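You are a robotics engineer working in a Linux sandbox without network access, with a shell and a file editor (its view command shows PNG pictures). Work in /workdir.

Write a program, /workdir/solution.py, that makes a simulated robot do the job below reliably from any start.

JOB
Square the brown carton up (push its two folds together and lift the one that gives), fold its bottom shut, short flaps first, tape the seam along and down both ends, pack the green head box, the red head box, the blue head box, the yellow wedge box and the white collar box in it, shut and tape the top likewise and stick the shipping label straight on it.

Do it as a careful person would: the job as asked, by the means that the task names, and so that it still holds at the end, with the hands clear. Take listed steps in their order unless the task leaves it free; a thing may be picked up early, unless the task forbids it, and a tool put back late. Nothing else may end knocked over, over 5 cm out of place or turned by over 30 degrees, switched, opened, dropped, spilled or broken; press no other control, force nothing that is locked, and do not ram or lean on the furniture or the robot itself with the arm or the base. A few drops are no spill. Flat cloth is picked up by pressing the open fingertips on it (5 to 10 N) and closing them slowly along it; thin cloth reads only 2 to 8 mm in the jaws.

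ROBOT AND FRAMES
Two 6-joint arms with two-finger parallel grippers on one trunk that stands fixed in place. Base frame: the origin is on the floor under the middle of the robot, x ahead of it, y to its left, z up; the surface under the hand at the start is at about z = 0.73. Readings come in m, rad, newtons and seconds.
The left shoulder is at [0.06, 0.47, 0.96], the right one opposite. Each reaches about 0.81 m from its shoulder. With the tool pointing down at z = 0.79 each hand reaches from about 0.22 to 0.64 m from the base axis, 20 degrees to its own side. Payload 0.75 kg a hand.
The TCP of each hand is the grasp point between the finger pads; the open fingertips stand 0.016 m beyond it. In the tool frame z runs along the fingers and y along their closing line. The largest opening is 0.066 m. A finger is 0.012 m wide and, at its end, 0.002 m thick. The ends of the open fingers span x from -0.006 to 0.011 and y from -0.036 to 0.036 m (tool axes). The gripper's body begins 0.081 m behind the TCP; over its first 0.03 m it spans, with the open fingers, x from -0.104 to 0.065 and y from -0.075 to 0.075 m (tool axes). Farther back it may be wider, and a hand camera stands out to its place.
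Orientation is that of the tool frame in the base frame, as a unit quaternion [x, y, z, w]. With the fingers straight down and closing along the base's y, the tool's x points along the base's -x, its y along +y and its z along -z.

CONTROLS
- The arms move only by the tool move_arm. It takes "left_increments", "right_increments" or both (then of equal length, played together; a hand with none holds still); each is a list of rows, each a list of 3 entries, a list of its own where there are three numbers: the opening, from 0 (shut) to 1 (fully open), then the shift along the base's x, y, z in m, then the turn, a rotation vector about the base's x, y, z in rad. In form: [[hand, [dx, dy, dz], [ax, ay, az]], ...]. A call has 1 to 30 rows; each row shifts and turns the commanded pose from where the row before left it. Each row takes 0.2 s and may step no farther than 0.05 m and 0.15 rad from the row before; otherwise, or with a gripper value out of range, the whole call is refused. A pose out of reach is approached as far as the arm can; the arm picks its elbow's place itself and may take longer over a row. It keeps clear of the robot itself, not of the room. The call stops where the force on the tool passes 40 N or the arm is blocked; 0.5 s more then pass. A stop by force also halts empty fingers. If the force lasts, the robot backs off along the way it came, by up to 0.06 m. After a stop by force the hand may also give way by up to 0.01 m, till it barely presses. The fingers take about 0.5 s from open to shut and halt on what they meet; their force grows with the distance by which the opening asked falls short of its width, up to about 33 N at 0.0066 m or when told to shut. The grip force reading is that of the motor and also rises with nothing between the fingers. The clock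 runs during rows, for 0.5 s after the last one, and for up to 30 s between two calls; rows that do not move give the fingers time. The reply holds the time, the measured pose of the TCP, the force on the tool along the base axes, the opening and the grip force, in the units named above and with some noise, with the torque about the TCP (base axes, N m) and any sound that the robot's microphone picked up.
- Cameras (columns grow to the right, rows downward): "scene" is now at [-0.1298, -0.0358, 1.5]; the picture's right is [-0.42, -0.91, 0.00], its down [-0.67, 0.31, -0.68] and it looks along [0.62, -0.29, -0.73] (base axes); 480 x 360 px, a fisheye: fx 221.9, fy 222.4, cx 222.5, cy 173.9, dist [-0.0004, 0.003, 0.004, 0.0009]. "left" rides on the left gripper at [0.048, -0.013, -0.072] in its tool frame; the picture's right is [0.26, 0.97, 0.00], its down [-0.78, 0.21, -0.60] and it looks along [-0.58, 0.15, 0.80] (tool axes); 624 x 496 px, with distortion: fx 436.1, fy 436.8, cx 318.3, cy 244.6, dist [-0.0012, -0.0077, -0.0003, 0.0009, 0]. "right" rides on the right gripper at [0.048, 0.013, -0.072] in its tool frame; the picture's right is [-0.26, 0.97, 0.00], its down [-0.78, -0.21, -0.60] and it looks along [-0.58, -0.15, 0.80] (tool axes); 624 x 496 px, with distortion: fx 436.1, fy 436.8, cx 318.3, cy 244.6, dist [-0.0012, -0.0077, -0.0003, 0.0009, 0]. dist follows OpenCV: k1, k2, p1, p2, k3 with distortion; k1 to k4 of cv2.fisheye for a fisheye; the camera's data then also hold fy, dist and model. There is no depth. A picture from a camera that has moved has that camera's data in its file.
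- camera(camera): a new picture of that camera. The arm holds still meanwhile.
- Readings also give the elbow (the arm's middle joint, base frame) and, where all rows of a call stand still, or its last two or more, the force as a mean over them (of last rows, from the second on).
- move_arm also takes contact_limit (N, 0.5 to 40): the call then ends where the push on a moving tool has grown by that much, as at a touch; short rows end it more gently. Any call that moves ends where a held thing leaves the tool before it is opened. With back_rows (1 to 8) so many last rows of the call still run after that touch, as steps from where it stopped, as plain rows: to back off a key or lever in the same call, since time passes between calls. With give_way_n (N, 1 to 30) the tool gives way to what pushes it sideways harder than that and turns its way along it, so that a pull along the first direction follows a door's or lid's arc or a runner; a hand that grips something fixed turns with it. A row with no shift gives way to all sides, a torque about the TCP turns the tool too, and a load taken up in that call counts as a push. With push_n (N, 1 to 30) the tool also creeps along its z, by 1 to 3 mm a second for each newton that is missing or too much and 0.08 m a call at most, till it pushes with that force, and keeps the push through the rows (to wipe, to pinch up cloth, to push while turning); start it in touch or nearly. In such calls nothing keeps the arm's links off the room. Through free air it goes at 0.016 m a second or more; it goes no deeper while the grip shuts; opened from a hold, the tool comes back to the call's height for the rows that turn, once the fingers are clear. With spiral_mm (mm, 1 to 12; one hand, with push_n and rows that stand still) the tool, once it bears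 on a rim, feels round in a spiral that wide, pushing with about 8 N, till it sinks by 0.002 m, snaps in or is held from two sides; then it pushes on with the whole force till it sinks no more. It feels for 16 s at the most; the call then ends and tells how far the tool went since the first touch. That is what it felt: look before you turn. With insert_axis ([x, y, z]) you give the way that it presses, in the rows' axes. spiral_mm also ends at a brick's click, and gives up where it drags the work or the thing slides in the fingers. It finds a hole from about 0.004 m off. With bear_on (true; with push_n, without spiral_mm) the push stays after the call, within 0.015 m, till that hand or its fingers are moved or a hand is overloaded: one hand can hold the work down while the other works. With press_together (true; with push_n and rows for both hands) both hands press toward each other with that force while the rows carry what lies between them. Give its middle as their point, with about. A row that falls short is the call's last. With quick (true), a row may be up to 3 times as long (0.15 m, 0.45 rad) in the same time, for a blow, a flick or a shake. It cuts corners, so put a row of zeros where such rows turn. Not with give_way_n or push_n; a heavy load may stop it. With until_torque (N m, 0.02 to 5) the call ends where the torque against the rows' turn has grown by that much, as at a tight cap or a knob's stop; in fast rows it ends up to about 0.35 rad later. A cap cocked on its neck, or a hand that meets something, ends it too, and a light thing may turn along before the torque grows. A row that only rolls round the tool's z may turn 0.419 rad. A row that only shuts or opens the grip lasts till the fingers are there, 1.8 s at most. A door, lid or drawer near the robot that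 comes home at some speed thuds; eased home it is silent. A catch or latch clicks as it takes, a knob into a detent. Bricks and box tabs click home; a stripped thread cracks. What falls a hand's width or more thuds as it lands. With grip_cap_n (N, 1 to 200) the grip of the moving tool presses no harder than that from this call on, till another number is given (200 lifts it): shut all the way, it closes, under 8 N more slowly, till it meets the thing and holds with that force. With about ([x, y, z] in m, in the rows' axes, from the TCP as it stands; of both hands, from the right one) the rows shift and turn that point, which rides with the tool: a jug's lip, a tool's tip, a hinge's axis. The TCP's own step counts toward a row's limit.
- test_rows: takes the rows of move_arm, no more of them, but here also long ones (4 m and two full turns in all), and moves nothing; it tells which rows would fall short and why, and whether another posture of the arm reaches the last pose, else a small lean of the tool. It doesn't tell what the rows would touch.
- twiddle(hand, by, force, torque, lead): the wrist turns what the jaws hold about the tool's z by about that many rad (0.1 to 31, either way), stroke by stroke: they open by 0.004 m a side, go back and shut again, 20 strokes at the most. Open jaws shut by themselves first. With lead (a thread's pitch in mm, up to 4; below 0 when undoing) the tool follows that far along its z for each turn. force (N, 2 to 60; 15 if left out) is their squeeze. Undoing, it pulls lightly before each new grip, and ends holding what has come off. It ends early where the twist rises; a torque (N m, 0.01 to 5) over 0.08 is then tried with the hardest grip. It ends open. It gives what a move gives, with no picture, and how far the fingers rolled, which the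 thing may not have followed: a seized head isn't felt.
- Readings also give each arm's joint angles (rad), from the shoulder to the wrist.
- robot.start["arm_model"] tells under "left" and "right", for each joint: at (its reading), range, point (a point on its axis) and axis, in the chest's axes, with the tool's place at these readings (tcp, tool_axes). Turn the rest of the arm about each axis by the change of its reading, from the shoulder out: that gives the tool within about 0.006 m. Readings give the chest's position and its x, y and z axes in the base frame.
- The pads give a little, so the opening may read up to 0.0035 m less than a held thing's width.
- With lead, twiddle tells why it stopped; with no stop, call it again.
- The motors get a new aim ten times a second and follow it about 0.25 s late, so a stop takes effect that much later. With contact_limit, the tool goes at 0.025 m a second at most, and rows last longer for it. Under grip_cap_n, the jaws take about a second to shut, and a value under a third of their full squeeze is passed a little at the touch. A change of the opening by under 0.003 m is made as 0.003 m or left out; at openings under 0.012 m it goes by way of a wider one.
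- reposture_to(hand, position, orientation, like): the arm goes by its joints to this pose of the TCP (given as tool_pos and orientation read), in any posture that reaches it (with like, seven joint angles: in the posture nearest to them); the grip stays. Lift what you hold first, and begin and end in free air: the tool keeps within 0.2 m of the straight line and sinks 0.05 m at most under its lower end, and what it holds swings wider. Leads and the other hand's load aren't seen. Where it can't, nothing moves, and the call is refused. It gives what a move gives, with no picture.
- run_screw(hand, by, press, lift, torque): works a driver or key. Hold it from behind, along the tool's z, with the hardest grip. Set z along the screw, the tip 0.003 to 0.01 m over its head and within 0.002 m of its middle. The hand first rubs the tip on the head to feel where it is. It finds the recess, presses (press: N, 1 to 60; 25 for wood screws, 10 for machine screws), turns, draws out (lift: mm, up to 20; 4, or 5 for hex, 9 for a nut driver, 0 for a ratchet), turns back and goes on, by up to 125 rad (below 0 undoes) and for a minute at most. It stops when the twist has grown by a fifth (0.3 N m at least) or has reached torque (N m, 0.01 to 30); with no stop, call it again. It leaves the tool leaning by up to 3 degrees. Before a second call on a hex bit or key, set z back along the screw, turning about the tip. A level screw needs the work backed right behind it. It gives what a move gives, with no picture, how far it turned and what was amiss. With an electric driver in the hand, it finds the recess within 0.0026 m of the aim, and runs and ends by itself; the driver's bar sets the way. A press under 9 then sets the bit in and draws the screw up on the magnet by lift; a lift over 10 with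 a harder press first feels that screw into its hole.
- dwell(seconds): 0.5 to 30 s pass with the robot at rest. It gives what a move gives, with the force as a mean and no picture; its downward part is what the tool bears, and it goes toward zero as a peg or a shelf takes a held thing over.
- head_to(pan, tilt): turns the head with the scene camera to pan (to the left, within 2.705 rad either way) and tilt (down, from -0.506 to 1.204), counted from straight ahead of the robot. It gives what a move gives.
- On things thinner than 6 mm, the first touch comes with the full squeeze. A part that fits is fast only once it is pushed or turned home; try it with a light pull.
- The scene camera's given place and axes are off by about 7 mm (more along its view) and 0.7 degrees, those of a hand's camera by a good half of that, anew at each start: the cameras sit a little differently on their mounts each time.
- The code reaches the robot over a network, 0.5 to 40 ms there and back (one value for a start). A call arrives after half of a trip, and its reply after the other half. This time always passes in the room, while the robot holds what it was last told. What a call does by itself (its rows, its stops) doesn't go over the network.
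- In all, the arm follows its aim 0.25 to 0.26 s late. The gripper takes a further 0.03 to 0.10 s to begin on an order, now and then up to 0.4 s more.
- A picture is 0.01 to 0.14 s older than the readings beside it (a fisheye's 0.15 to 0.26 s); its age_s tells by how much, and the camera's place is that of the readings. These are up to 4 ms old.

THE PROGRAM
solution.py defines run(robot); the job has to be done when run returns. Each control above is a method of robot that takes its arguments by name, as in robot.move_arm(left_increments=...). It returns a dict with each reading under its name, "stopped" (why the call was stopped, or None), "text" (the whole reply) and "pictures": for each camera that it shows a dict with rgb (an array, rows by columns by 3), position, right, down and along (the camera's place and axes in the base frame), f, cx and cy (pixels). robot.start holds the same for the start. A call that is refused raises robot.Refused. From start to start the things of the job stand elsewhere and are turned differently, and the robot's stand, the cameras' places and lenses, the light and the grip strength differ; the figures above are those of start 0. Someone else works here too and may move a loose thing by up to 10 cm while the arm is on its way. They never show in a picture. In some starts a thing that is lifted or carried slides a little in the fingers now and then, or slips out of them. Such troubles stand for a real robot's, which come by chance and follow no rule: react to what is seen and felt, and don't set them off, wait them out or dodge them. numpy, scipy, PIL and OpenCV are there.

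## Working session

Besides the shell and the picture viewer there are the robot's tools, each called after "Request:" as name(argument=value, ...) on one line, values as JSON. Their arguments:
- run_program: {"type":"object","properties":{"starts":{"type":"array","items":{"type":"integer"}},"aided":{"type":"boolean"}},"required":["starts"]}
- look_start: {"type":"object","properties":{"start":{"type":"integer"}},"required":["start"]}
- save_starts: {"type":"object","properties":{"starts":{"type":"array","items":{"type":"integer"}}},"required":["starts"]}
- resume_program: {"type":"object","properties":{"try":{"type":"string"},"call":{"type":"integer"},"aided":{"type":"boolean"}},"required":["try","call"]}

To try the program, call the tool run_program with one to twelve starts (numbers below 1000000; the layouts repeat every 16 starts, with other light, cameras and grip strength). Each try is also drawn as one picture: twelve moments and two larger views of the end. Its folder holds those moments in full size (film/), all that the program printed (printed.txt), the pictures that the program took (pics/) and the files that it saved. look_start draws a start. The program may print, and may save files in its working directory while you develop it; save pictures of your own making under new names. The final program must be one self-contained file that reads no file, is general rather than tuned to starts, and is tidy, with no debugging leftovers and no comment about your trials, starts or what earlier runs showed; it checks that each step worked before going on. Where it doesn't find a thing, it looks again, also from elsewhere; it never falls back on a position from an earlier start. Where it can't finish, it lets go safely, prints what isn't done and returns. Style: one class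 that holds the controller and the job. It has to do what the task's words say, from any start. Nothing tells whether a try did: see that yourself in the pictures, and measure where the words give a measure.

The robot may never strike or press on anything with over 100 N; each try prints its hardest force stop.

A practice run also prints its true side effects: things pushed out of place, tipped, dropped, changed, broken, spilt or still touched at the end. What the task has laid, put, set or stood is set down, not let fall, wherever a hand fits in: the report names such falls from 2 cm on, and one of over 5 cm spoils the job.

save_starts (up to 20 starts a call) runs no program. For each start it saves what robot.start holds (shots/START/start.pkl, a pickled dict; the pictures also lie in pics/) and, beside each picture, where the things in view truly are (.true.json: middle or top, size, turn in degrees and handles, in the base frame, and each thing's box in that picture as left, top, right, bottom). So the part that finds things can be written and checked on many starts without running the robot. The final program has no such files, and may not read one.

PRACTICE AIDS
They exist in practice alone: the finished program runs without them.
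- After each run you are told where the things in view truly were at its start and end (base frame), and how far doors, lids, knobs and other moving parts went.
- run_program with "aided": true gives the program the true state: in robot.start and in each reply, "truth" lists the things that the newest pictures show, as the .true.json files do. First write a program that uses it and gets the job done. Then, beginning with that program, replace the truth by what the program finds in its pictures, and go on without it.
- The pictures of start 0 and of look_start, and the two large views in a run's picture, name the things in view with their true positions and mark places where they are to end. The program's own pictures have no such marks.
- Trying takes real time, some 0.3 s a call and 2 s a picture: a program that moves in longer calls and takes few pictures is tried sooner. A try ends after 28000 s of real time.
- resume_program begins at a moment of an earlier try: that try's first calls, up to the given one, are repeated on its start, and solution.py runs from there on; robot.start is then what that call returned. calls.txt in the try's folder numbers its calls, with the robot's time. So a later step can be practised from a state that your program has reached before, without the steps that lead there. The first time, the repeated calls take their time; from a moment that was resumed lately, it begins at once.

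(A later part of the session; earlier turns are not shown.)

```bash
cd /workdir; cat src/00_head.py src/10_geom.py src/20_kin.py
```

```text
"""Squares, tapes, packs and labels a carton with two arms.

Poses are 4 x 4 matrices in the base frame. Lengths are in metres, forces in newtons, joint angles in
radians and all other angles in degrees.
"""
import math
from functools import partial
from itertools import product, takewhile

import cv2
import numpy as np
from scipy.ndimage import map_coordinates
from scipy.spatial.transform import Rotation

X, Y, UP = np.eye(3)
HANDS = ('left', 'right')
OTHER = {'left': 'right', 'right': 'left'}
SIDE = {'left': 1, 'right': -1}

# The arms.
SHOULDER = {hand: np.array([.06, .47 * SIDE[hand], .96]) for hand in HANDS}
UPPER_ARM, FOREARM, TOOL, ELBOW_BEND = .3059, .3, .1997, .1957
LIMITS = np.array([[-3.054, 3.054], [-1.815, 1.2217], [.035, 3.106],
                   [-3.054, 3.054], [-1.8326, 2.199], [-3.054, 3.054]])
SERVO_GIVE = 1 / np.array([75., 260., 150., 38., 95., 40.])  # rad per N m, seen by the motors
LINK_GIVE = np.array([0, .0002, .0005, .006, .005, 0])  # rad per N m, unseen by the motors
DROOP = np.array([0, .0027, .0028, .01, .01, 0])  # rad per N m of the arm's own weight
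STICTION = np.array([.003, .003, .002, .003, .003, .004])  # rad
LOADED_STICTION = np.array([0, .0009, .0015, 0, 0, 0])  # rad per N m of the arm's own weight
STRIDE = np.array([1, 1, .8, .45, .45, .3])  # how much of the arm each joint swings
JAW = .066
TIP = np.array([.0035, 0, .017])
LENS = {hand: (np.array([.048, -.013 * SIDE[hand], -.072]), np.array([-.58, .15 * SIDE[hand], .8]))
        for hand in HANDS}
FINGER_BALLS = np.array([[.0035, .002, .011, .006], [.002, .006, -.005, .01],
                         [0, .011, -.025, .015], [-.003, .016, -.05, .02]])
PALM_BALLS = np.array(
    [[x, y, -.095, .022] for x in (-.02, .01) for y in (-.055, -.028, 0, .028, .055)]
    + [[-.085, 0, -.108, .034], [-.05, 0, -.12, .025], [.05, .013, -.08, .018], [.05, -.013, -.08, .018],
       [0, 0, -.135, .04], [0, 0, -.17, .04], [0, 0, -.2, .045]])

# The things.
TABLE = .73
LENGTH, WIDTH, HEIGHT, FLAP, BOARD = .22, .15, .096, .076, .0035
SPRUNG_BACK = 53  # where a long flap stays once it has been creased
BOXES = {'green': (.092, .03, .03), 'red': (.098, .033, .033), 'blue': (.104, .035, .035),
         'yellow': (.07, .04, .03), 'white': (.08, .045, .028)}
BOX_WEIGHTS = {'green': 3., 'red': 4., 'blue': 5., 'yellow': 1., 'white': 1.}
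LABEL, FEEDER = (.114, .076), (.118, .12, .075)
GUN_HEIGHT = .029  # of its handle's middle as it lies; the gun's x runs from there to its nose
ROLLER = np.array([.231, -.0326, 0])
ROLL = np.array([.1285, .0265, 0])


# Geometry.

def unit(v):
    return np.asarray(v, float) / np.linalg.norm(v)


def cos(degrees):
    return math.cos(math.radians(degrees))


def sin(degrees):
    return math.sin(math.radians(degrees))


def rx(a):
    return np.array([[1, 0, 0], [0, cos(a), -sin(a)], [0, sin(a), cos(a)]])


def ry(a):
    return np.array([[cos(a), 0, sin(a)], [0, 1, 0], [-sin(a), 0, cos(a)]])


def rz(a):
    return np.array([[cos(a), -sin(a), 0], [sin(a), cos(a), 0], [0, 0, 1]])


def rotvec(matrix):
    return Rotation.from_matrix(matrix).as_rotvec()


def rotation(vector):
    return cv2.Rodrigues(np.array(vector, float))[0]


def wrap(angle, period=360):
    return (angle + period / 2) % period - period / 2


def pose(position=(0, 0, 0), axes=None):
    frame = np.eye(4)
    frame[:3, 3] = position
    if axes is not None:
        frame[:3, :3] = axes
    return frame


def turned(axes):
    return pose(axes=axes)


def flat(place, height=TABLE):
    """The pose of a place on the table, given as x, y and heading."""
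    return pose([place[0], place[1], height], rz(place[2]))


def bearing(vector):
    return math.degrees(math.atan2(vector[1], vector[0]))


def inverse(frame):
    return pose(-frame[:3, :3].T @ frame[:3, 3], frame[:3, :3].T)


def apply(frame, points):
    return np.asarray(points, float) @ frame[:3, :3].T + frame[:3, 3]


def shifted(frame, step):
    return pose(frame[:3, 3] + step, frame[:3, :3])


def nudged(frame, twist):
    return frame @ pose(twist[:3], rotation(twist[3:]))


def difference(a, b):
    """The shift and the rotation vector from pose a to pose b."""
    return np.r_[b[:3, 3] - a[:3, 3], rotvec(b[:3, :3] @ a[:3, :3].T)]


def moved(frame, twist):
    return pose(frame[:3, 3] + twist[:3], rotation(twist[3:]) @ frame[:3, :3])


def blend(a, b, share):
    return moved(a, difference(a, b) * share)


def aim(toward, tilt=0, roll=0):
    """Tool axes: straight down, leaned by tilt to point toward a heading, then rolled."""
    return rz(toward) @ ry(180 - tilt) @ rz(roll)


def tip_at(point, axes, tip=TIP):
    return pose(np.asarray(point, float) - axes @ tip, axes)


def eye_at(hand, point, distance, axes):
    """The tool pose from which that hand's camera looks at a point."""
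    place, along = LENS[hand]
    return tip_at(point, axes, place + distance * unit(along))


# Shapes are lists of convex parts, each an array of its corners.

CUBE = np.array([[x, y, z] for x in (-.5, .5) for y in (-.5, .5) for z in (-.5, .5)])


def slab(size, middle=(0, 0, 0)):
    return CUBE * size + middle


def drum(middle, radius, low, high):
    return np.array([[radius * cos(a), radius * sin(a), z] for a in range(0, 360, 15) for z in (low, high)]) + middle


def placed(frame, parts):
    return [apply(frame, part) for part in parts]


def bounds(frame, parts):
    """A box round parts that are given in a frame, as its pose and half its size."""
    low, high = np.vstack(parts).min(0), np.vstack(parts).max(0)
    return frame @ pose((low + high) / 2), (high - low) / 2


def region(low, high):
    return bounds(pose(), [low, high])


def carton_parts(corner=90., upper=(0, 0, 0, 0), lower=(0, 0, 0, 0)):
    """Walls and flaps about the carton's middle, in the order -y, -x, +y, +x; a flap is shut at 90 degrees."""
    long, short = X * LENGTH, np.array([-cos(corner), sin(corner), 0]) * WIDTH
    ring = np.array([long, 0 * long, short, short + long]) - (long + short) / 2
    parts = []
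    for k in range(4):
        run = ring[(k + 1) % 4] - ring[k]
        size = np.linalg.norm(run)
        wall = pose(ring[k] + run / 2, rz(bearing(run))) @ pose(Y * BOARD / 2)
        half = HEIGHT / 2 - .004 * (k % 2)
        parts.append(apply(wall, slab((size, BOARD, 2 * half))))
        for end, angle in ((1, upper[k]), (-1, lower[k])):
            hinge = wall @ pose(UP * end * half, rx(end * angle))
            parts.append(apply(hinge, slab((size - .006, BOARD, FLAP), UP * end * FLAP / 2)))
    return parts


def lying_pose(place, corner):
    """The carton lying on a long wall, whose middle is at the place and whose left fold is toward its heading."""
    return flat(place, TABLE + BOARD) @ pose([-cos(corner) * WIDTH / 2, 0, sin(corner) * WIDTH / 2], rx(90))


def gun_layers(frame):
    handle = np.vstack([slab((.134, .022, .022), X * .002), slab((.134, .013, .031), X * .002)])
    span = apply(pose((.197, .005, 0), rz(-64.5)), slab((.098, .001, .048)))
    return [('red', placed(frame, [handle, drum(ROLL, .0375, .025, .026)])),
            ('brown', placed(frame, [drum(ROLL, .053, -.0255, .0255), span, drum(ROLLER, .013, -.024, .024)]))]


def feeder_layers(place):
    """The place is that of the label; its heading leads from the loose end to the feeder."""
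    label = slab((*LABEL, .0002), UP * FEEDER[2])
    body = slab(FEEDER, (.026, 0, FEEDER[2] / 2))
    return [('paper', placed(flat(place), [label])), ('grey', placed(flat(place), [label, body]))]


def box_layers(name, size, place, floor=TABLE):
    return [(name, placed(flat(place, floor), [slab(size, UP * size[2] / 2)]))]


# Kinematics.

def chain(hand, q):
    """The tool's pose, and a point on each joint's axis with its direction."""
    s, d = -SIDE[hand], np.degrees(q)
    waist = rz(s * d[0])
    elbow = SHOULDER[hand] + waist @ ry(d[1] + math.degrees(ELBOW_BEND))[:, 2] * UPPER_ARM
    forearm = waist @ ry(d[1] + d[2])
    wrist = elbow + forearm[:, 2] * FOREARM
    palm = forearm @ rz(s * d[3]) @ ry(d[4])
    points = np.array([SHOULDER[hand], SHOULDER[hand], elbow, elbow, wrist, wrist])
    axes = np.array([s * UP, waist[:, 1], waist[:, 1], s * forearm[:, 2], palm[:, 1], s * palm[:, 2]])
    return pose(wrist + palm[:, 2] * TOOL, palm @ rz(s * d[5])), points, axes


def forward(hand, q):
    return chain(hand, q)[0]


def solve(hand, frame, near=None, bend=1):
    """Joint angles for a tool pose, or None: those nearest to near, else those with the wrist bent that way."""
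    s, wrist = -SIDE[hand], frame[:3, 3] - frame[:3, 2] * TOOL - SHOULDER[hand]
    reach = np.linalg.norm(wrist)
    if not .05 < reach < UPPER_ARM + FOREARM - 1e-4:
        return None
    waist, pitch = math.atan2(wrist[1], wrist[0]), math.acos(wrist[2] / reach)
    upper = pitch - math.acos((UPPER_ARM ** 2 + reach ** 2 - FOREARM ** 2) / (2 * UPPER_ARM * reach))
    fore = pitch + math.acos((FOREARM ** 2 + reach ** 2 - UPPER_ARM ** 2) / (2 * FOREARM * reach))
    m = (rz(math.degrees(waist)) @ ry(math.degrees(fore))).T @ frame[:3, :3]
    found = []
    for b in (bend,) if near is None else (1, -1):
        q = np.array([s * waist, upper - ELBOW_BEND, fore - upper + ELBOW_BEND,
                      s * math.atan2(b * m[1, 2], b * m[0, 2]), b * math.acos(np.clip(m[2, 2], -1, 1)),
                      s * math.atan2(b * m[2, 1], -b * m[2, 0])])
        if near is None:
            return q
        q[[3, 5]] += 2 * np.pi * np.round((near - q)[[3, 5]] / (2 * np.pi))
        found.append(q)
    return min(found, key=lambda q: np.abs(q - near).sum())


def margin(q):
    """How far the joints are from their limits and the elbow from being straight."""
    return -1. if q is None else min(np.min(q - LIMITS[:, 0]), np.min(LIMITS[:, 1] - q), q[2] - .55)


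def gravity(hand, q):
    """The torque of the arm's own weight on each joint."""
    tool, points, axes = chain(hand, q)
    shoulder, elbow, wrist = points[::2]
    masses = ((.8, shoulder + .7 * (elbow - shoulder), 2), (.7, (elbow + wrist) / 2, 3),
              (1., wrist + .085 * tool[:3, 2] - .008 * tool[:3, 0], 6))
    torque = np.zeros(6)
    for mass, middle, joints in masses:
        arm = middle - points[:joints]
        torque[:joints] += 9.81 * mass * (arm[:, 0] * axes[:joints, 1] - arm[:, 1] * axes[:joints, 0])
    return torque


def hand_balls(opening):
    finger = FINGER_BALLS + [0, opening / 2, 0, 0]
    return np.vstack([finger, finger * [1, -1, 1, 1], PALM_BALLS])


def arm_balls(hand, q, balls):
    """Middles and radii of balls that cover the arm, with the given ones at its tool."""
    tool, points, _ = chain(hand, q)
    shoulder, elbow, wrist = points[::2]
    shares = np.arange(6)[:, None] / 6
    middles = [apply(tool, balls[:, :3]), elbow + shares * (wrist - elbow), shoulder + shares[4:] * (elbow - shoulder)]
    return np.vstack(middles), np.r_[balls[:, 3], .055, .045, .04, .04, .04, .04, .05, .05]


def distances(points, boxes):
    """The signed distance from each point to the nearest of the boxes."""
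    frames, halves = np.array([frame for frame, _ in boxes]), np.array([half for _, half in boxes])
    excess = np.abs((points - frames[:, None, :3, 3]) @ frames[:, :3, :3]) - halves[:, None]
    return (np.linalg.norm(np.maximum(excess, 0), axis=2) + np.minimum(excess.max(2), 0)).min(0)


def clearance(hand, q, opening, boxes):
    points, radii = arm_balls(hand, q, hand_balls(opening))
    return (distances(points, boxes) - radii).min()


def plan(start, goal, gap, room):
    """Joint-space waypoints whose gap to the surroundings is room, and near the ends as wide as they allow."""
    ends = ((start, gap(start)), (goal, gap(goal)))
    random = np.random.default_rng(0)

    def apart(a, b):
        return np.linalg.norm((a - b) * STRIDE, axis=-1)

    def free(a, b):
        steps = np.linspace(a, b, int(apart(a, b) / .03) + 2)[1:]
        return all(gap(q) >= min(room, *(g - .002 + .08 * apart(q, end) for end, g in ends)) for q in steps)

    if free(start, goal):
        return [start, goal]
    trees = ([[start]], [[goal]])
    for attempt in range(2000):
        q = start + (goal - start) * random.random() + random.normal(size=6) * (.25 + attempt * .001) / STRIDE ** .5
        q = np.clip(q, LIMITS[:, 0] + .1, LIMITS[:, 1] - .1)
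        if abs(q[4]) < .3 or q[4] * start[4] < 0 and q[4] * goal[4] < 0 or margin(q) < 0:
            continue
        halves = []
        for tree in trees:
            branch = tree[apart(np.array([b[-1] for b in tree]), q).argmin()]
            short = branch[-1] + (q - branch[-1]) * min(1, .15 / apart(branch[-1], q))
            if free(branch[-1], q):
                tree.append(branch + [q])
                halves.append(tree[-1])
            elif abs(short[4]) > .15 and free(branch[-1], short):
                tree.append(branch + [short])
        if len(halves) == 2:
            break
    else:
        return None
    way = halves[0] + halves[1][-2::-1]
    for _ in range(25):
        (i, u), (j, v) = (divmod(share, 1) for share in np.sort(random.random(2)) * (len(way) - 1))
        i, j = int(i), int(j)
        a, b = way[i] + u * (way[i + 1] - way[i]), way[j] + v * (way[j + 1] - way[j])
        if i < j and min(abs(a[4]), abs(b[4])) > .15 and free(a, b):
            way = way[:i + 1] + [a, b] + way[j + 1:]
    kept = [0]
    while kept[-1] < len(way) - 1:
        i = kept[-1]
        kept.append(next((j for j in range(len(way) - 1, i + 1, -1) if free(way[i], way[j])), i + 1))
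    return [way[i] for i in kept]
```

```bash
cd /workdir; cat src/30_vis.py
```

```text
# Vision. A view is a picture with its camera's data; a layer is a colour's name with the parts that have it.

def project(view, camera, points):
    c, d = apply(inverse(camera), points), view['dist']
    if view['model'] == 'fisheye':
        r = np.hypot(c[:, 0], c[:, 1]) + 1e-12
        t = np.arctan2(r, c[:, 2])
        xy = c[:, :2] * (t * (1 + d[0] * t ** 2 + d[1] * t ** 4 + d[2] * t ** 6 + d[3] * t ** 8) / r)[:, None]
    else:
        u, v = (c[:, :2] / np.maximum(c[:, 2:], 1e-3)).T
        r2 = np.minimum(u * u + v * v, 2.)
        k = 1 + d[0] * r2 + d[1] * r2 ** 2 + d[4] * r2 ** 3
        bend = np.clip([2 * d[2] * u * v + d[3] * (r2 + 2 * u * u), d[2] * (r2 + 2 * v * v) + 2 * d[3] * u * v], -.1, .1)
        xy = np.column_stack([u * k, v * k]) + bend.T
    return xy * view['focal'] + view['middle']


def sample(image, pixels):
    return map_coordinates(image, [pixels[..., 1], pixels[..., 0]], order=1)


def disc(radius):
    return cv2.getStructuringElement(cv2.MORPH_ELLIPSE, (2 * radius + 1,) * 2)


def chroma(view):
    """Logarithms of red over blue, of green over both, and of the brightness."""
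    r, g, b = np.log(cv2.GaussianBlur(view['rgb'], (0, 0), .8) + 4).transpose(2, 0, 1)
    return np.array([r - b, g - (r + b) / 2, np.maximum(np.maximum(r, g), b)])


def table_grid(step, height):
    x, y = np.mgrid[.15:.72:step, -.8:.48:step]
    return np.dstack([x, y, np.full(x.shape, height)])


def mat_colour(views):
    """The chroma of the mat, which is the bluest large patch on the table."""
    found = []
    for view in views:
        pixels = project(view, view['pose'], table_grid(.005, TABLE)[10:-20, 25:-31].reshape(-1, 3))
        found.append(np.column_stack([sample(channel, pixels) for channel in chroma(view)]))
    found = np.vstack(found)
    found = found[found[:, 2] > np.percentile(found[found[:, 2] > 0, 2], 75) - .8]
    mat = np.percentile(found, 15, axis=0)
    for _ in range(5):
        mat = np.median(found[np.abs(found[:, 0] - mat[0]) < .08], axis=0)
    return mat


def left_edge(view, mat):
    """How far the table reaches to the left."""
    grid = table_grid(.005, TABLE)[30:90]
    pixels = project(view, view['pose'], grid.reshape(-1, 3))
    warm, green, bright = (sample(channel, pixels).reshape(grid.shape[:2]) for channel in chroma(view) - mat[:, None, None])
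    on_top = cv2.morphologyEx(np.uint8((np.abs(warm) < .12) & (np.abs(green) < .1) & (bright > -.8)), cv2.MORPH_OPEN, disc(2))
    return np.percentile((grid[..., 1] * on_top).max(1), 40)


def colour_maps(view, mat):
    """For each colour, how surely each pixel has it."""
    warm, green, bright = chroma(view) - mat[:, None, None].astype(np.float32)
    yellowish = green - np.maximum(.16, .28 * warm - .15)
    reddish = -green - .1 * warm - .03
    neutral = ((warm - .15) / .15, (.55 - warm) / .15, (.15 - np.abs(green)) / .1)
    tests = {'brown': ((warm - .58) / .3, -reddish / .1, -yellowish / .1),
             'tape': ((warm - 1.1) / .2, -reddish / .1, -yellowish / .1),
             'yellow': ((warm - .8) / .4, yellowish / .1),
             'red': ((warm - .65) / .4, reddish / .15),
             'green': ((green - .25) / .25, (.65 - warm) / .2),
             'blue': ((-.2 - warm) / .2,),
             'plain': ((warm - .1) / .15, *neutral[1:]),
             'white': (*neutral, (bright + .45) / .3),
             'paper': (*neutral, (bright - .2) / .3),
             'grey': ((warm - .1) / .15, *neutral[1:], (np.abs(bright + .1) - .3) / .2),
             'dark': ((warm + .1) / .1, (1. - warm) / .2, (.2 - np.abs(green)) / .1, (-.65 - bright) / .2)}
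    maps = {name: np.clip(.5 + np.minimum.reduce(terms), 0, 1) for name, terms in tests.items()}
    for name in (*BOXES, 'paper'):  # closes the gaps that the lettering leaves
        maps[name] = cv2.morphologyEx(maps[name], cv2.MORPH_CLOSE, disc(4))
    return maps


def contours(view, camera, parts, step):
    """Each part's outline as a polygon whose points lie at a share of the way between two numbered corners."""
    found, first = [], 0
    for part in parts:
        local = apply(inverse(camera), part)
        if local[:, 2].min() > .02:
            ring = cv2.convexHull((local[:, :2] / local[:, 2:]).astype(np.float32), returnPoints=False).ravel()
            after = np.roll(ring, -1)
            counts = np.maximum(1, np.linalg.norm(part[ring] - part[after], axis=1) / step).astype(int)
            a, b, n = np.repeat(ring, counts), np.repeat(after, counts), np.repeat(counts, counts)
            share = (np.arange(len(n)) - np.repeat(np.cumsum(counts) - counts, counts)) / n
            polygon = project(view, camera, part[a] + share[:, None] * (part[b] - part[a]))
            found.append((polygon, a + first, b + first, share + .5 / n))
        first += len(part)
    return found


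def paint(view, outlines):
    mask = np.zeros(view['rgb'].shape[:2], np.uint8)
    for polygon, *_ in outlines:
        cv2.fillConvexPoly(mask, np.round(np.clip(polygon, -9000, 9000) * 16).astype(np.int32), 1, shift=4)
    return mask


def hidden(view, parts, rim=0):
    """The view with the pixels that show these parts, and a rim round them, to be ignored."""
    mask = cv2.dilate(paint(view, contours(view, view['pose'], parts, .06)), disc(rim))
    return {**view, 'blind': np.maximum(view['blind'], mask)}


def cover(view, layers):
    """How many pixels of the layers have their colour, how many can be seen, and how many of it lie just outside."""
    inside = seen = outside = 0.
    for colour, parts in layers:
        mask = paint(view, contours(view, view['pose'], parts, .06))
        x, y, w, h = cv2.boundingRect(mask)
        window = np.s_[max(y - 8, 0):y + h + 8, max(x - 8, 0):x + w + 8]
        mask, clear = mask[window], 1 - view['blind'][window]
        found = view['colours'][colour][window] * clear
        inside += (found * mask).sum()
        seen += (clear * mask).sum()
        outside += (found * (cv2.dilate(mask, disc(6)) - mask)).sum()
    return inside, seen, outside


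def match(view, layers):
    """The layers' agreement with the view, from 0 to 1."""
    inside, seen, outside = cover(view, layers)
    return inside / (seen + outside + 30)


def search(views, model, start, spans, rounds=4):
    """Scans one parameter after the other for the layers that cover most of their colour and least else."""
    def score(x):
        return sum(2.3 * inside - seen for inside, seen, _ in (cover(view, model(x)) for view in views))

    x = np.array(start, float)
    for scale in .55 ** np.arange(rounds):
        for step in np.diag(spans)[np.nonzero(spans)]:
            x = max((x + step * scale * k / 3 for k in (0, 1, -1, 2, -2, 3, -3)), key=score)
    return x


def find_edges(view, camera, layers, reach):
    """Where the layers' outlines are seen: two corners, the share between them, the pixel and the normal."""
    found, first = [(np.zeros(0, int), np.zeros(0, int), np.zeros(0), np.zeros((0, 2)), np.zeros((0, 2)))], 0
    along = np.arange(-reach - 4., reach + 5.)
    for colour, parts in layers:
        outlines = contours(view, camera, parts, .006)
        first, base = first + sum(map(len, parts)), first
        if not outlines:
            continue
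        mask = paint(view, outlines).astype(np.float32)
        pixel, a, b, share = (np.concatenate(column) for column in zip(*outlines))
        run = np.vstack([np.roll(polygon, -1, 0) - polygon for polygon, *_ in outlines])
        pixel, normal = pixel + run / 2, run[:, ::-1] * [1, -1] / (np.linalg.norm(run, axis=1)[:, None] + 1e-9)
        keep = np.nonzero((sample(mask, pixel - 3 * normal) > .9) & (sample(mask, pixel + 3 * normal) < .1))[0]
        line = pixel[keep, None] + normal[keep, None] * along[:, None]
        level, clear = sample(view['colours'][colour], line), sample(1 - view['blind'], line) > .9
        windows = [np.lib.stride_tricks.sliding_window_view(v, 9, axis=1) for v in (level, clear)]
        drop = windows[0] @ np.array([1, 1, 1, 1, 0, -1, -1, -1, -1]) / 4 * windows[1].all(2)
        best = (drop * (1 - .3 * np.abs(along[4:-4]) / reach)).argmax(1)
        sure = drop[np.arange(len(keep)), best] > .45
        keep, best = keep[sure], best[sure]
        line = pixel[keep, None] + normal[keep, None] * (along[best + 4, None] + np.arange(-3, 4))[..., None]
        rgb = np.dstack([sample(view['rgb'][..., c], line) for c in range(3)])
        contrast = rgb[:, :1] - rgb[:, -1:]
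        filled = np.clip(((rgb - rgb[:, -1:]) * contrast).sum(2) / ((contrast ** 2).sum(2) + 1), 0, 1).sum(1)
        found.append((a[keep] + base, b[keep] + base, share[keep],
                      line[:, 3] + normal[keep] * (filled - 3.5)[:, None], normal[keep]))
    return [np.concatenate(column) for column in zip(*found)]


def fit(views, model, start, spread, reaches=(12, 7, 4, 3), cameras=None):
    """Fits the outlines of model(x) to the edges in the views; cameras(x) gives their poses if these are sought too.

    Returns the parameters, their uncertainty and the number of edge points that agree in each view.
    """
    def poses(x):
        return cameras(x) if cameras else [view['pose'] for view in views]

    def misses(x):
        corners = np.vstack([part for _, parts in model(x) for part in parts])
        return [((project(view, camera, corners[a] + share[:, None] * (corners[b] - corners[a])) - pixel) * normal).sum(1)
                for view, camera, (a, b, share, pixel, normal) in zip(views, poses(x), edges)]

    x, spread = np.array(start, float), np.array(spread, float)
    for reach in reaches:
        edges = [find_edges(view, camera, model(x), reach) for view, camera in zip(views, poses(x))]
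        miss = np.concatenate(misses(x))
        slope = np.column_stack([(np.concatenate(misses(x + step * 1e-3)) - miss) * 1e3 for step in np.diag(spread)])
        scale, step = max(reach / 3, 1.), np.zeros(len(x))
        for _ in range(6):
            weight = 1 / (1 + ((miss + slope @ step) / scale) ** 2) ** 2 / (2 * scale) ** 2
            certainty = slope.T @ (slope * weight[:, None]) + np.eye(len(x))
            step = -np.linalg.solve(certainty, slope.T @ (weight * miss) + (x - start) / spread)
        x += step * spread
    return x, np.sqrt(np.diag(np.linalg.inv(certainty))) * spread, [int((np.abs(m) < 1.5).sum()) for m in misses(x)]


def blobs(view, colour, height, inner, outer, count):
    """Places on the table where a disc is most of that colour and a ring round it least."""
    grid = table_grid(.004, height)
    pixels = project(view, view['pose'], grid.reshape(-1, 3))
    top = sample(view['colours'][colour] * (1 - view['blind']), pixels).reshape(grid.shape[:2])
    radius = np.hypot(*np.mgrid[-outer - .016:outer + .018:.004, -outer - .016:outer + .018:.004])
    core, ring = radius < inner, np.abs(radius - outer - .008) < .008
    score = cv2.filter2D(top, -1, core / core.sum() - ring / ring.sum())
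    for _ in range(count):
        best = np.unravel_index(score.argmax(), score.shape)
        if score[best] < .2:
            return
        yield grid[best][:2]
        score[np.linalg.norm(grid - grid[best], axis=2) < outer] = 0


def camera_pose(view, offsets, mount):
    frame = view['read']
    if 'joints' in view:
        frame = forward(view['camera'], view['joints'] + offsets) @ frame
    return nudged(frame, mount)


def require(condition, failure):
    if not condition:
        raise RuntimeError(failure)


PLINTH = slab((.27, 1.3, .1), (.04, 0, .78))
BODY = [region((-1, -.6, 0), (.175, .6, .83)), region((-1, -.2, 0), (-.03, .2, 1.7))]
BODY_ROOM = .012  # the robot refuses to be sent closer to its own body
FURNITURE = [*BODY, bounds(pose((.63, -.42, TABLE), ry(17)), [slab((.2, .58, .28), (.1, 0, .14))])]  # with the leaflet
GUN_HEAD = slab((.07, .07, .058), (.213, -.015, GUN_HEIGHT))
# By what a thing is first told: a colour, its height, the radii of a disc within it and of one round it, the
# disc's middle in the thing's axes, and the headings to try.
SIGNS = {'carton': ('brown', .008, .11, .22, (-.075, 0), range(45, 136, 9)),
         'gun': ('red', .055, .03, .042, ROLL[:2], range(-180, 180, 10)),
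         'label': ('paper', FEEDER[2], .03, .07, (0, 0), range(-80, 81, 10)),
         **{name: (name, .016, .02, .06, (0, 0), range(0, 180, 12)) for name in BOXES}}
TITLES = {'carton': 'carton', 'gun': 'tape gun', 'label': 'label', **{name: name + ' box' for name in BOXES}}

# Where the work is done.
HEAD = {'pan': -.4, 'tilt': 1.}
PARKED = {'left': pose((.3, .55, 1.05), aim(0)), 'right': pose((.22, -.7, 1.05), aim(-50))}
SURVEY = {'right': ((.37, -.2), [(-30, 15, 60), (60, 45, -150), (90, 45, 120), (-60, 45, -150), (-180, 30, 90)]),
          'left': ((.38, .03), [(-180, 15, -60), (-120, 45, -120), (30, 45, 150), (-30, 30, -90), (-90, 45, 150)])}
LOOKOUTS = [('right', (.32, -.62)), ('left', (.45, .25)), ('left', (.42, 0)), ('right', (.47, -.25)), ('right', (.5, -.55))]
WORK_AREA = [region((.1, -.46, 0), (x, y, 1)) for x, y in ((.335, .19), (.385, .15), (.43, .115), (.475, .04))]
SQUARING, FOLDING = np.array([[.335, -.145, 92], [.33, -.075, 98]])
TAPING, PACKING = np.array([[.297, -.23, 103], [.297, -.075, 92]])
OPEN_CARTON = bounds(flat(PACKING), [slab((LENGTH, .28, .16), UP * .08)])
GUN_GRIP, GUN_SWING = pose((.054, 0, -.003), aim(0, 10)), 28
GUN_HELD = inverse(pose((.049, 0, -.005), aim(0, 37.5)))  # swung in the fingers till it rests on the hand's camera
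GUN_BALLS = np.array([[x, 0, 0, .016] for x in (-.055, -.03, 0, .03, .06)]
                     + [[*(ROLL + rz(a) @ (.03, 0, z)), .027] for a in range(0, 360, 60) for z in (-.008, .008)]
                     + [[.2, -.02, z, .022] for z in (-.015, .015)] + [[*ROLLER[:2], z, .014] for z in (-.018, 0, .018)])
GUN_REST = np.array([.33, -.65, 0])
# Where the left fingertips hold the carton down for the tape, and the directions from which they may do so.
ON_BOTH_FLAPS = .07, 0, [(180, 45), (180, 50), (180, 40)]
ON_FAR_FLAP = .09, -.05, [(136, 68, 0), (139, 65, 0), (142, 66, -15), (145, 62, -40)]
NUDGING = ('right', 28, 0), ('right', 22, 0), ('left', 50, 0), ('left', 50, 12), ('left', 48, 20)  # tilt and lean
BRACING = (-3, 20, 45, 90), (0, 5.5, 6, 0)  # a flap's angle, and the force that then keeps the empty carton in place
PACKING_TILT = 20
GRIP_HEIGHTS = {'green': .022, 'red': .022, 'blue': .031, 'yellow': .022, 'white': .022}
# Where each box goes: how far to the left and from the seam, how it leans as it is let down, and how high it lies.
LANES = {'green': (.018, .052, 20, 0), 'red': (.018, -.0505, -20, 0), 'blue': (.018, 0, 0, 0),
         'yellow': (.025, .047, 17, .028), 'white': (.025, -.044, -15, .031)}
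HAND_LANE = .01  # how far to the left the fingers go down
CONTENTS = slab((.14, .135, .07), (.018, 0, -.008))
PEELING = ((.045, .002), (0, -.002), (.002, .01), (.009, .025), (.021, .045), (.04, .065), (.05, .095))
LAYING = ((-.024, .1, 18), (-.022, .06, 18), (-.009, .035, 20), (-.001, .012, 24), (.06, .012, 25))
# The flat carton's corner as it opens, and the force on its folds.
PUSHES = ((2, 8), (2, 16), (2, 22), (2.5, 26), (3.5, 26), (6, 26), (10, 22), (15, 18), (22, 15), (32, 12), (45, 10),
          (50, 9), (65, 8), (85, 7))
```

```bash
cd /workdir; cat src/40_ctrl.py src/50_see.py
```

```text
class CartonPacker:
    """Controls both arms and does the job."""

    def __init__(self, robot):
        self.robot, self.reply = robot, robot.start
        self.offsets = {hand: np.zeros(6) for hand in HANDS}
        self.mounts = {camera: np.zeros(6) for camera in (*HANDS, 'scene')}
        self.mats = {}
        self.grip = dict.fromkeys(HANDS, 1.)
        self.held = dict.fromkeys(HANDS)  # a thing's name and how it is gripped
        self.load = {hand: np.zeros((0, 4)) for hand in HANDS}  # balls round what is held, in tool axes
        self.weight = {hand: (TIP, 0.) for hand in HANDS}
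        self.contact = dict.fromkeys(HANDS, TIP)
        self.push = {hand: np.zeros(3) for hand in HANDS}
        self.trim = {hand: np.zeros(6) for hand in HANDS}
        self.drift = {hand: np.zeros(6) for hand in HANDS}  # the way each joint turned last, from -1 to 1
        self.sent = {hand: self.reading(hand) for hand in HANDS}
        self.goal = {hand: self.tool(hand) for hand in HANDS}
        self.unsure = set(HANDS)  # hands whose commanded pose is not exactly known
        self.bending = {}  # for a hand at a flap: its poses by the flap's angle, the first angle and the present one
        self.sounds = ''
        self.in_hand = GUN_HELD  # the gun in the right tool's axes
        self.gun_home = None
        self.taped = np.zeros(6, bool)  # for each stretch of the seam that faces up
        self.seat = None  # of the label on the carton, once it lies there
        self.places = {}  # of the things that lie on the table
        self.sizes = dict(BOXES)  # as the boxes lie
        self.packed = []
        self.table_edge = 0.  # on the left
        self.headroom = .09  # kept above the table on the way
        self.lying, self.corner, self.upper, self.lower = True, 2., np.zeros(4), np.zeros(4)  # of the carton

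    # Readings.

    def reading(self, hand):
        return pose(self.reply[hand + '_tool_pos'], Rotation.from_quat(self.reply[hand + '_orientation']).as_matrix())

    def joints(self, hand):
        return np.delete(np.array(self.reply[hand + '_joint angles']), 2)

    def width(self, hand):
        return self.reply[hand + '_width']

    def torques(self, hand, q, push):
        """What the joints bear from a push and from the weight that is held."""
        tool, points, axes = chain(hand, q)
        middle, weight = self.weight[hand]
        loads = ((self.contact[hand], push), (middle, UP * weight))
        return sum((np.cross(apply(tool, point) - points, force) * axes).sum(1) for point, force in loads)

    def error(self, hand, q):
        """How far each joint truly is from its reading."""
        return self.offsets[hand] + LINK_GIVE * (gravity(hand, q) - self.torques(hand, q, self.push[hand]))

    def tool(self, hand):
        q = self.joints(hand)
        return forward(hand, q + self.error(hand, q)) @ inverse(forward(hand, q)) @ self.reading(hand)

    def order(self, hand, q, push=0 * UP):
        """The joint angles to ask for so that the joints truly come to q."""
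        weight, load = gravity(hand, q), self.torques(hand, q, push)
        friction = (STICTION + LOADED_STICTION * np.abs(weight)) * self.drift[hand]
        return q - self.offsets[hand] + (SERVO_GIVE + LINK_GIVE) * load - (DROOP + LINK_GIVE) * weight + friction

    def note_turn(self, hand, turn):
        self.drift[hand] = np.clip(self.drift[hand] + turn / .004, -1, 1)

    def posture(self, hand, frame, near=None):
        near = self.joints(hand) if near is None else near
        q = solve(hand, frame, near)
        return near if q is None else q

    def miss(self, hand):
        return difference(self.tool(hand), self.goal[hand])

    def balls(self, hand):
        return np.vstack([hand_balls(max(self.width(hand), self.grip[hand] * JAW)), self.load[hand]])

    # Motion.

    def play(self, rows, **options):
        """Sends one call of rows per hand; returns why it ended early, if it did."""
        before = {hand: self.reading(hand) for hand in rows}
        self.reply = self.robot.move_arm(**{hand + '_increments': r for hand, r in rows.items()}, **options)
        self.sounds += self.reply.get('heard', '') + ' '
        why = self.reply['stopped'] or next((key for key in self.reply if 'out of reach' in key), None)
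        if why or 'push_n' in options:
            self.unsure |= set(HANDS if why else rows)
        halted = HANDS if self.reply['stopped'] and 'contact_limit' not in options else rows if why else ()
        for hand in halted:
            if "row's line" in why and hand in rows:
                whole = np.sum([np.r_[shift, turn] for _, shift, turn in rows[hand]], axis=0)
                share = whole[:3] @ (self.reading(hand) - before[hand])[:3, 3] / (whole[:3] @ whole[:3])
                self.sent[hand] = moved(self.sent[hand], whole * (share - 1))
            else:
                self.sent[hand] = self.reading(hand)
            self.push[hand], self.trim[hand], self.goal[hand] = np.zeros(3), np.zeros(6), self.tool(hand)
        return why

    def row(self, hand, target):
        step = difference(self.sent[hand], target)
        step[:3] *= min(1, .0499 / (np.linalg.norm(step[:3]) + 1e-9))
        step[3:] *= min(1, .149 / (np.linalg.norm(step[3:]) + 1e-9))
        self.sent[hand] = moved(self.sent[hand], step)
        return [self.grip[hand], step[:3].tolist(), step[3:].tolist()]

    def move(self, paths, speed=.15, turn=.5, push=None, wait=0, **options):
        """Moves hands together along straight lines through a pose or as many poses each.

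        push gives the force with which each hand is to bear on its contact, at the end or at each pose.
        """
        paths = {hand: [self.goal[hand], *np.reshape(path, (-1, 4, 4))] for hand, path in paths.items()}
        count = len(next(iter(paths.values()))) - 1
        forces = {hand: np.vstack([self.push[hand], np.broadcast_to((push or {}).get(hand, 0.), (count, 3))])
                  for hand in paths}
        costs = np.full(count, 1e-6)
        for hand, path in paths.items():
            steps = np.array([difference(a, b) for a, b in zip(path, path[1:])])
            costs = np.max([costs, np.linalg.norm(steps[:, :3], axis=1) / (.2 * speed),
                            np.linalg.norm(steps[:, 3:], axis=1) / (.2 * turn),
                            np.linalg.norm(np.diff(forces[hand], axis=0), axis=1) / 3], axis=0)
        total = np.r_[0, np.cumsum(costs)]
        shares = np.interp(np.linspace(0, total[-1], math.ceil(total[-1]) + 1)[1:], total, np.arange(count + 1))
        shares = np.r_[shares, [count] * wait]
        for first in range(0, len(shares), 30):
            rows = {hand: [] for hand in paths}
            for hand, path in paths.items():
                q = self.posture(hand, self.goal[hand])
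                for share in shares[first:first + 30]:
                    k = min(int(share), count - 1)
                    goal = self.goal[hand] = blend(path[k], path[k + 1], share - k)
                    self.push[hand] = forces[hand][k] + (share - k) * (forces[hand][k + 1] - forces[hand][k])
                    q, before = self.posture(hand, goal, q), q
                    self.note_turn(hand, q - before)
                    target = forward(hand, self.order(hand, q, self.push[hand])) @ inverse(forward(hand, q)) @ goal
                    rows[hand].append(self.row(hand, moved(target, self.trim[hand])))
            why = self.play(rows, **options)
            if why:
                return why
        return None

    def glide(self, paths, **options):
        """A move that has to run to its end."""
        why = self.move(paths, **options)
        require(not why, f'a move was cut short ({why})')

    def settle(self, *hands, within=.002, tries=3):
        """Makes up for what the joints' friction leaves of a move."""
        for _ in range(tries):
            off = [hand for hand in hands if np.linalg.norm(self.miss(hand)[:3]) > within]
            if not off:
                return
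            for hand in off:
                self.note_turn(hand, self.posture(hand, self.goal[hand]) - self.posture(hand, self.tool(hand)))
                self.trim[hand] = self.trim[hand] + .75 * self.miss(hand)
            self.glide({hand: self.goal[hand] for hand in off}, push=dict(self.push))

    def touch(self, hand, expected, way=-UP, doubt=.007, force=4):
        """Moves slowly on till the hand meets something near a pose; returns by how much it went beyond that pose."""
        for _ in range(3):
            met = self.move({hand: shifted(expected, way * (doubt + .012))}, speed=.02, contact_limit=force)
            beyond = way @ (self.tool(hand) - expected)[:3, 3]
            if not met or beyond > -doubt:
                break
        return np.clip(beyond, -doubt, doubt)

    def jaws(self, hand, opening, rows=4, **options):
        self.grip[hand] = min(opening / JAW, 1.)
        return self.move({hand: self.goal[hand]}, push=dict(self.push), wait=rows, **options)

    def gap_function(self, hand, obstacles):
        """The distance of that arm, by its joint angles, from the obstacles and the other arm."""
        other, balls = OTHER[hand], self.balls(hand)
        others, sizes = arm_balls(other, self.joints(other) + self.offsets[other], self.balls(other))

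        def gap(q):
            points, radii = arm_balls(hand, q, balls)
            between = np.linalg.norm(points[:, None] - others, axis=2) - radii[:, None] - sizes
            return min((distances(points, obstacles) - radii).min(), between.min() - .01,
                       clearance(hand, q - self.offsets[hand], self.grip[hand] * JAW, BODY) - BODY_ROOM / 2)
        return gap

    def ease(self, hand, poses, obstacles=(), opening=0., bend=1, room=0., push=None):
        """How well a hand can pass through poses; below 0 it is short of reach or of room."""
        q, worst = solve(hand, poses[0], bend=bend), 1.
        for frame in poses:
            q = None if q is None else solve(hand, frame, q)
            if q is None:
                return -1.
            asked = q - self.offsets[hand] if push is None else self.order(hand, q, push)
            worst = min(worst, margin(asked) - .06, asked[4] * bend - .25)
            if worst > -.1:
                worst = min(worst, 30 * (clearance(hand, asked, opening, BODY) - BODY_ROOM))
            if obstacles and worst > 0:
                worst = min(worst, 30 * (clearance(hand, q, opening, obstacles) - room))
        return worst

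    def go(self, hand, goal, room=.025, speed=.22, bend=1):
        """Takes a hand to a pose by its joints, round everything that is known."""
        end = solve(hand, goal, bend=bend)
        require(margin(end) > 0, f'the {hand} hand cannot reach {goal[:3, 3].round(2)}')
        self.push[hand], self.trim[hand] = np.zeros(3), np.zeros(6)
        begin = self.posture(hand, self.sent[hand])
        if hand in self.unsure:
            self.reposture(hand, begin)
        obstacles = [*self.obstacles(), region((-1, -2, 0), (2, 2, TABLE + self.headroom))]
        way = plan(2 * begin - self.order(hand, begin), end, self.gap_function(hand, obstacles), room)
        require(way, f'there is no free way for the {hand} hand')
        self.note_turn(hand, way[-1] - way[-2])
        way = [begin] + [self.order(hand, q) for q in way[1:]]
        rows = []
        for a, b in zip(way, way[1:]):
            if a[4] * b[4] < 0:  # a straight wrist is crossed by its pitch alone
                straight, side = a + (b - a) * a[4] / (a[4] - b[4]), np.eye(6)[4] * np.sign(a[4]) * .15
                self.send(hand, rows + self.joint_rows(hand, a, straight + side, speed))
                rows, a = [], straight - side
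                self.reposture(hand, a)
            rows += self.joint_rows(hand, a, b, speed)
        self.goal[hand] = goal
        self.send(hand, rows)

    def reposture(self, hand, q):
        frame = self.sent[hand] = forward(hand, q)
        self.unsure.discard(hand)
        self.reply = self.robot.reposture_to(hand=hand, position=frame[:3, 3].tolist(), like=np.insert(q, 2, 0).tolist(),
                                             orientation=Rotation.from_matrix(frame[:3, :3]).as_quat().tolist())

    def joint_rows(self, hand, a, b, speed):
        frames = [forward(hand, q) for q in np.linspace(a, b, 21)]
        steps = np.array([difference(p, q) for p, q in zip(frames, frames[1:])]) * 20
        count = max(np.abs(b - a).max() / .2, np.linalg.norm(steps[:, :3], axis=1).max() / (.2 * speed),
                    np.linalg.norm(steps[:, 3:], axis=1).max() / .13)
        return [self.row(hand, forward(hand, q)) for q in np.linspace(a, b, int(count) + 2)[1:]]

    def send(self, hand, rows):
        """Plays rows, starting each call gently, as a jerk reads like a knock."""
        for first in range(0, len(rows), 29):
            (grip, *step), *rest = rows[first:first + 29]
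            why = self.play({hand: [[grip, *np.multiply(step, share).tolist()] for share in (.35, .65)] + rest})
            require(not why, f'the {hand} hand was stopped on its way ({why})')

    # Seeing.

    def look(self, camera):
        picture = self.robot.camera(camera=camera)['pictures'][camera]
        zoom = 2 if camera == 'scene' else 1
        view = {'camera': camera, 'model': picture['model'], 'dist': picture['dist'],
                'rgb': cv2.resize(picture['rgb'].astype(np.float32), None, fx=zoom, fy=zoom),
                'focal': np.array([picture['f'], picture['fy']]) * zoom,
                'middle': (np.array([picture['cx'], picture['cy']]) + .5) * zoom - .5,
                'read': pose(picture['position'], np.column_stack([picture[k] for k in ('right', 'down', 'along')]))}
        if camera != 'scene':
            q = self.joints(camera)
            view['read'] = inverse(forward(camera, q)) @ view['read']
            view['joints'] = q + self.error(camera, q) - self.offsets[camera]
        view['pose'] = camera_pose(view, self.offsets.get(camera), self.mounts[camera])
        if camera in self.mats:
            self.classify(view)
        return view

    def classify(self, view):
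        """Adds the colours to a view, and the pixels in which the robot itself may be in the way."""
        camera = view['camera']
        view['colours'] = colour_maps(view, self.mats[camera])
        blind = np.zeros(view['rgb'].shape[:2], np.uint8)
        for hand in HANDS:
            points, radii = arm_balls(hand, self.joints(hand) + self.offsets[hand], hand_balls(self.width(hand)))
            depths = (points - view['pose'][:3, 3]) @ view['pose'][:3, 2]
            for pixel, depth, radius in zip(project(view, view['pose'], points), depths, radii):
                if hand != camera and depth > .05 and np.abs(pixel).max() < 3000:
                    cv2.circle(blind, pixel.astype(int).tolist(), int(view['focal'][0] * (radius + .015) / depth), 1, -1)
        dark, plain = (np.uint8(view['colours'][name] > .5) for name in ('dark', 'plain'))
        if camera == 'scene':
            blind |= cv2.dilate(paint(view, contours(view, view['pose'], [PLINTH], .1)), disc(6))
            blind &= cv2.dilate(cv2.morphologyEx(dark | plain, cv2.MORPH_OPEN, disc(2)), disc(3))
        else:
            blind = cv2.dilate(cv2.morphologyEx(dark, cv2.MORPH_OPEN, disc(6)), disc(2))
        view['blind'] = blind.astype(np.float32)

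    def peer(self, hand, point, distance=.25):
        """Takes a hand's camera to where it looks at a point as steeply as it can; returns that view."""
        toward = bearing(point - SHOULDER[hand])
        poses = [eye_at(hand, point, distance, aim(toward + turn, tilt)) for tilt in (-5, 10, 25) for turn in (0, 30, -30)]
        self.grip[hand] = 1.
        self.go(hand, max(poses, key=lambda frame: min(self.ease(hand, [frame], self.obstacles(), JAW), .15)))
        return self.look(hand)

    def carton_pose(self, place, corner):
        """The carton's middle; its x runs along the long walls to the left."""
        if self.lying:
            return lying_pose(place, corner)
        return flat(place, TABLE + HEIGHT / 2 + (FLAP if self.lower[0] < 45 else .002))

    def rim(self):
        return shifted(self.carton_pose(self.places['carton'], self.corner), UP * HEIGHT / 2)

    def layers(self, name, place):
        """How a thing looks that lies at a place."""
        if name == 'carton':
            parts = carton_parts(self.corner, self.upper, self.lower)
            return [('brown', placed(self.carton_pose(place, self.corner), parts))]
        if name == 'gun':
            return gun_layers(flat(place, TABLE + GUN_HEIGHT))
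        return feeder_layers(place) if name == 'label' else box_layers(name, self.sizes[name], place)

    def outline(self, name, place):
        frame = flat(place)
        parts = [part for _, parts in self.layers(name, place) for part in placed(inverse(frame), parts)]
        return bounds(frame, parts + [GUN_HEAD] * (name == 'gun'))

    def obstacles(self, *ignored):
        return FURNITURE + [self.outline(name, place) for name, place in self.places.items() if name not in ignored]

    def without_lookalikes(self, view, name):
        confusing = name == 'white' and 'label' in self.places
        return hidden(view, self.layers('label', self.places['label'])[1][1]) if confusing else view

    def spot(self, view, name):
        """Seeks a thing all over the table in one view; returns its place or None."""
        colour, height, inner, outer, middle, headings = SIGNS[name]
        view = self.without_lookalikes(view, name)

        def model(place):
            return self.layers(name, place)

        found = []
        for blob in blobs(view, colour, TABLE + height, inner, outer, 5):
            trials = [np.r_[blob - rz(h)[:2, :2] @ middle, h] for h in headings]
            place = search([view], model, max(trials, key=lambda p: match(view, model(p))), (inner / 2, inner / 2, 15), 3)
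            place = fit([view], model, place, (.01, .01, 10))[0]
            found.append((match(view, model(place)), place))
        score, place = max(found, key=lambda item: item[0], default=(0, None))
        return place if score > .5 else None

    def refind(self, view, name, within=.15):
        """Corrects a thing's place by one view; tells whether the thing was seen."""
        def model(place):
            return self.layers(name, place)

        view = self.without_lookalikes(view, name)
        place = search([view], model, self.places[name], (.012, .012, 9), 3)
        place = fit([view], model, place, (.01, .01, 10))[0]
        score = match(view, model(place))
        other = self.spot(view, name) if score < .9 else None
        if other is not None and np.hypot(*(other - place)[:2]) < within and match(view, model(other)) > score + .03:
            place, score = other, match(view, model(other))
        if score > .55:
            self.places[name] = place
        return score > .55

    def see_stance(self, view, name):
        """Finds from near by on which of its faces a box lies."""
        def trial(size, turn):
            model = partial(box_layers, name, size)
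            start = self.places[name] + np.r_[ray[:2] / ray[2] * (size[2] - self.sizes[name][2]) / 2, turn]
            place, _, (edges,) = fit([view], model, search([view], model, start, (.015, .015, 20)), (.01, .01, 10), (20, 12, 7, 4, 3))
            points = sum(len(polygon) for polygon, *_ in contours(view, view['pose'], model(place)[0][1], .006))
            return match(view, model(place)) + .5 * edges / (points + 1), size, place

        view, (length, width, height) = self.without_lookalikes(view, name), BOXES[name]
        ray = view['pose'][:3, 3] - apply(flat(self.places[name]), UP * self.sizes[name][2] / 2)
        others = {(length, width, height), (length, height, width), (width, height, length)} - {self.sizes[name]}
        score, size, place = max((trial(size, turn) for size in others for turn in range(0, 180, 30)), key=lambda t: t[0])
        print('#stance', name, round(trial(self.sizes[name], 0)[0], 2), round(score, 2), size)
        if score > max(trial(self.sizes[name], 0)[0] + .08, 1.1):
            self.sizes[name], self.places[name] = size, place

    def seek(self, name):
        """Looks for a thing with the head, then with each hand, till it is found."""
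        for hand, point in [(None, None), ('scene', None), *LOOKOUTS]:
            if hand == 'scene':
                self.park()
            elif hand:
                self.park(OTHER[hand])
            view = self.peer(hand, np.r_[point, TABLE], .4) if point else self.look('scene')
            if name in self.places:
                if self.refind(view, name, within=1):
                    return
            elif (place := self.spot(view, name)) is not None:
                self.places[name] = place
                return
        raise RuntimeError(f'the {TITLES[name]} is not to be seen')

    def see_carton(self, doubt=.015, corner=2., flaps=0., views=None):
        """Measures the carton's place, corner and upper long flaps, given how far each may be from what is expected."""
        def model(x):
            return [('brown', placed(self.carton_pose(x[:3], x[3]), carton_parts(x[3], x[4:], self.lower)))]

        views = views or [self.look('scene')]
        if self.packed:
            others = [CONTENTS] if self.seat is None else placed(self.seat, [slab((.15, .11, .002), UP * HEIGHT / 2)])
            views = [hidden(view, placed(self.carton_pose(self.places['carton'], self.corner), others)) for view in views]
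        if self.lower[0] > 45:  # the taped bottom keeps it square
            self.corner, corner = 90., 0.
        spread = np.r_[doubt, doubt, min(doubt * 400, 25), corner, flaps, 0, flaps, 0]
        x = search(views, model, np.r_[self.places['carton'], self.corner, self.upper], spread, 3)
        x = np.where(spread, fit(views, model, x, spread + 1e-3)[0], x)
        self.places['carton'], self.corner, self.upper = x[:3], x[3], x[4:]
        return match(views[0], model(x))

    def check_carton(self, failure):
        """Measures the standing carton where it should be, and if it is not there, all round."""
        if self.see_carton() < .8:
            self.inspect_carton(failure)

    def inspect_carton(self, failure):
        """Finds the standing carton and how its long flaps stand, with the head and from its left end."""
        if self.see_carton() < .8:
            self.park()
            any(self.see_carton(doubt, corner=6) > .75 for doubt in (.06, .015, .14, .015))
        self.grip['left'] = 1.
        ends = [eye_at('left', self.rim()[:3, 3], .33, self.rim()[:3, :3] @ aim(180 + turn, 28)) for turn in (0, -20, 20, -45, 45)]
        ends.append(PARKED['left'])
        self.go('left', max(ends, key=lambda frame: min(self.ease('left', [frame], self.obstacles(), JAW), .02)))
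        views, loose = [self.look('scene'), self.look('left')], not self.taped.any()
        for doubt, flaps in (.05, 45), (.02, 30):
            self.see_carton(doubt, flaps=flaps * loose, views=views)
        if loose:
            self.upper[[0, 2]] = [SPRUNG_BACK if angle > 38 else angle for angle in self.upper[[0, 2]]]
        require(self.see_carton(.008, views=views) > .75, failure)

    def calibrate(self, views):
        """Fits the joints' offsets, the cameras' mounts and the things' places to the views, all at once."""
        names = [name for name in ('carton', *BOXES) if name in self.places]
        cameras = [*HANDS, 'scene']
        mount = [.004] * 3 + [.007] * 3
        spread = np.r_[np.tile(np.radians([1, 1, 1, 3, 2, 3]), 2), mount, mount, [.007] * 3 + [.012] * 3,
                       np.tile([.0008] * 3 + [.003] * 3, len(views)), np.tile([.03, .03, 15], len(names))]
        start = np.r_[np.zeros(30 + 6 * len(views)), np.concatenate([self.places[name] for name in names])]

        def places(x):
            return dict(zip(names, x[-3 * len(names):].reshape(-1, 3)))

        def model(x):
            return [layer for name, place in places(x).items() for layer in self.layers(name, place)]

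        def poses(x):
            rows = x[:30 + 6 * len(views)].reshape(-1, 6)
            return [nudged(camera_pose(view, rows[cameras.index(view['camera'])], rows[2 + cameras.index(view['camera'])]),
                           own * (view['camera'] != 'scene')) for view, own in zip(views, rows[5:])]

        x, _, counts = fit(views, model, start, spread, (70, 50, 30, 18, 10, 6, 4, 3), poses)
        self.offsets = dict(zip(HANDS, x[:12].reshape(2, 6)))
        self.mounts = dict(zip(cameras, x[12:30].reshape(3, 6)))
        self.places.update(places(x))
        for view, camera in zip(views, poses(x)):
            view['pose'] = camera
        for hand in HANDS:
            self.goal[hand] = self.tool(hand)
        return counts
```

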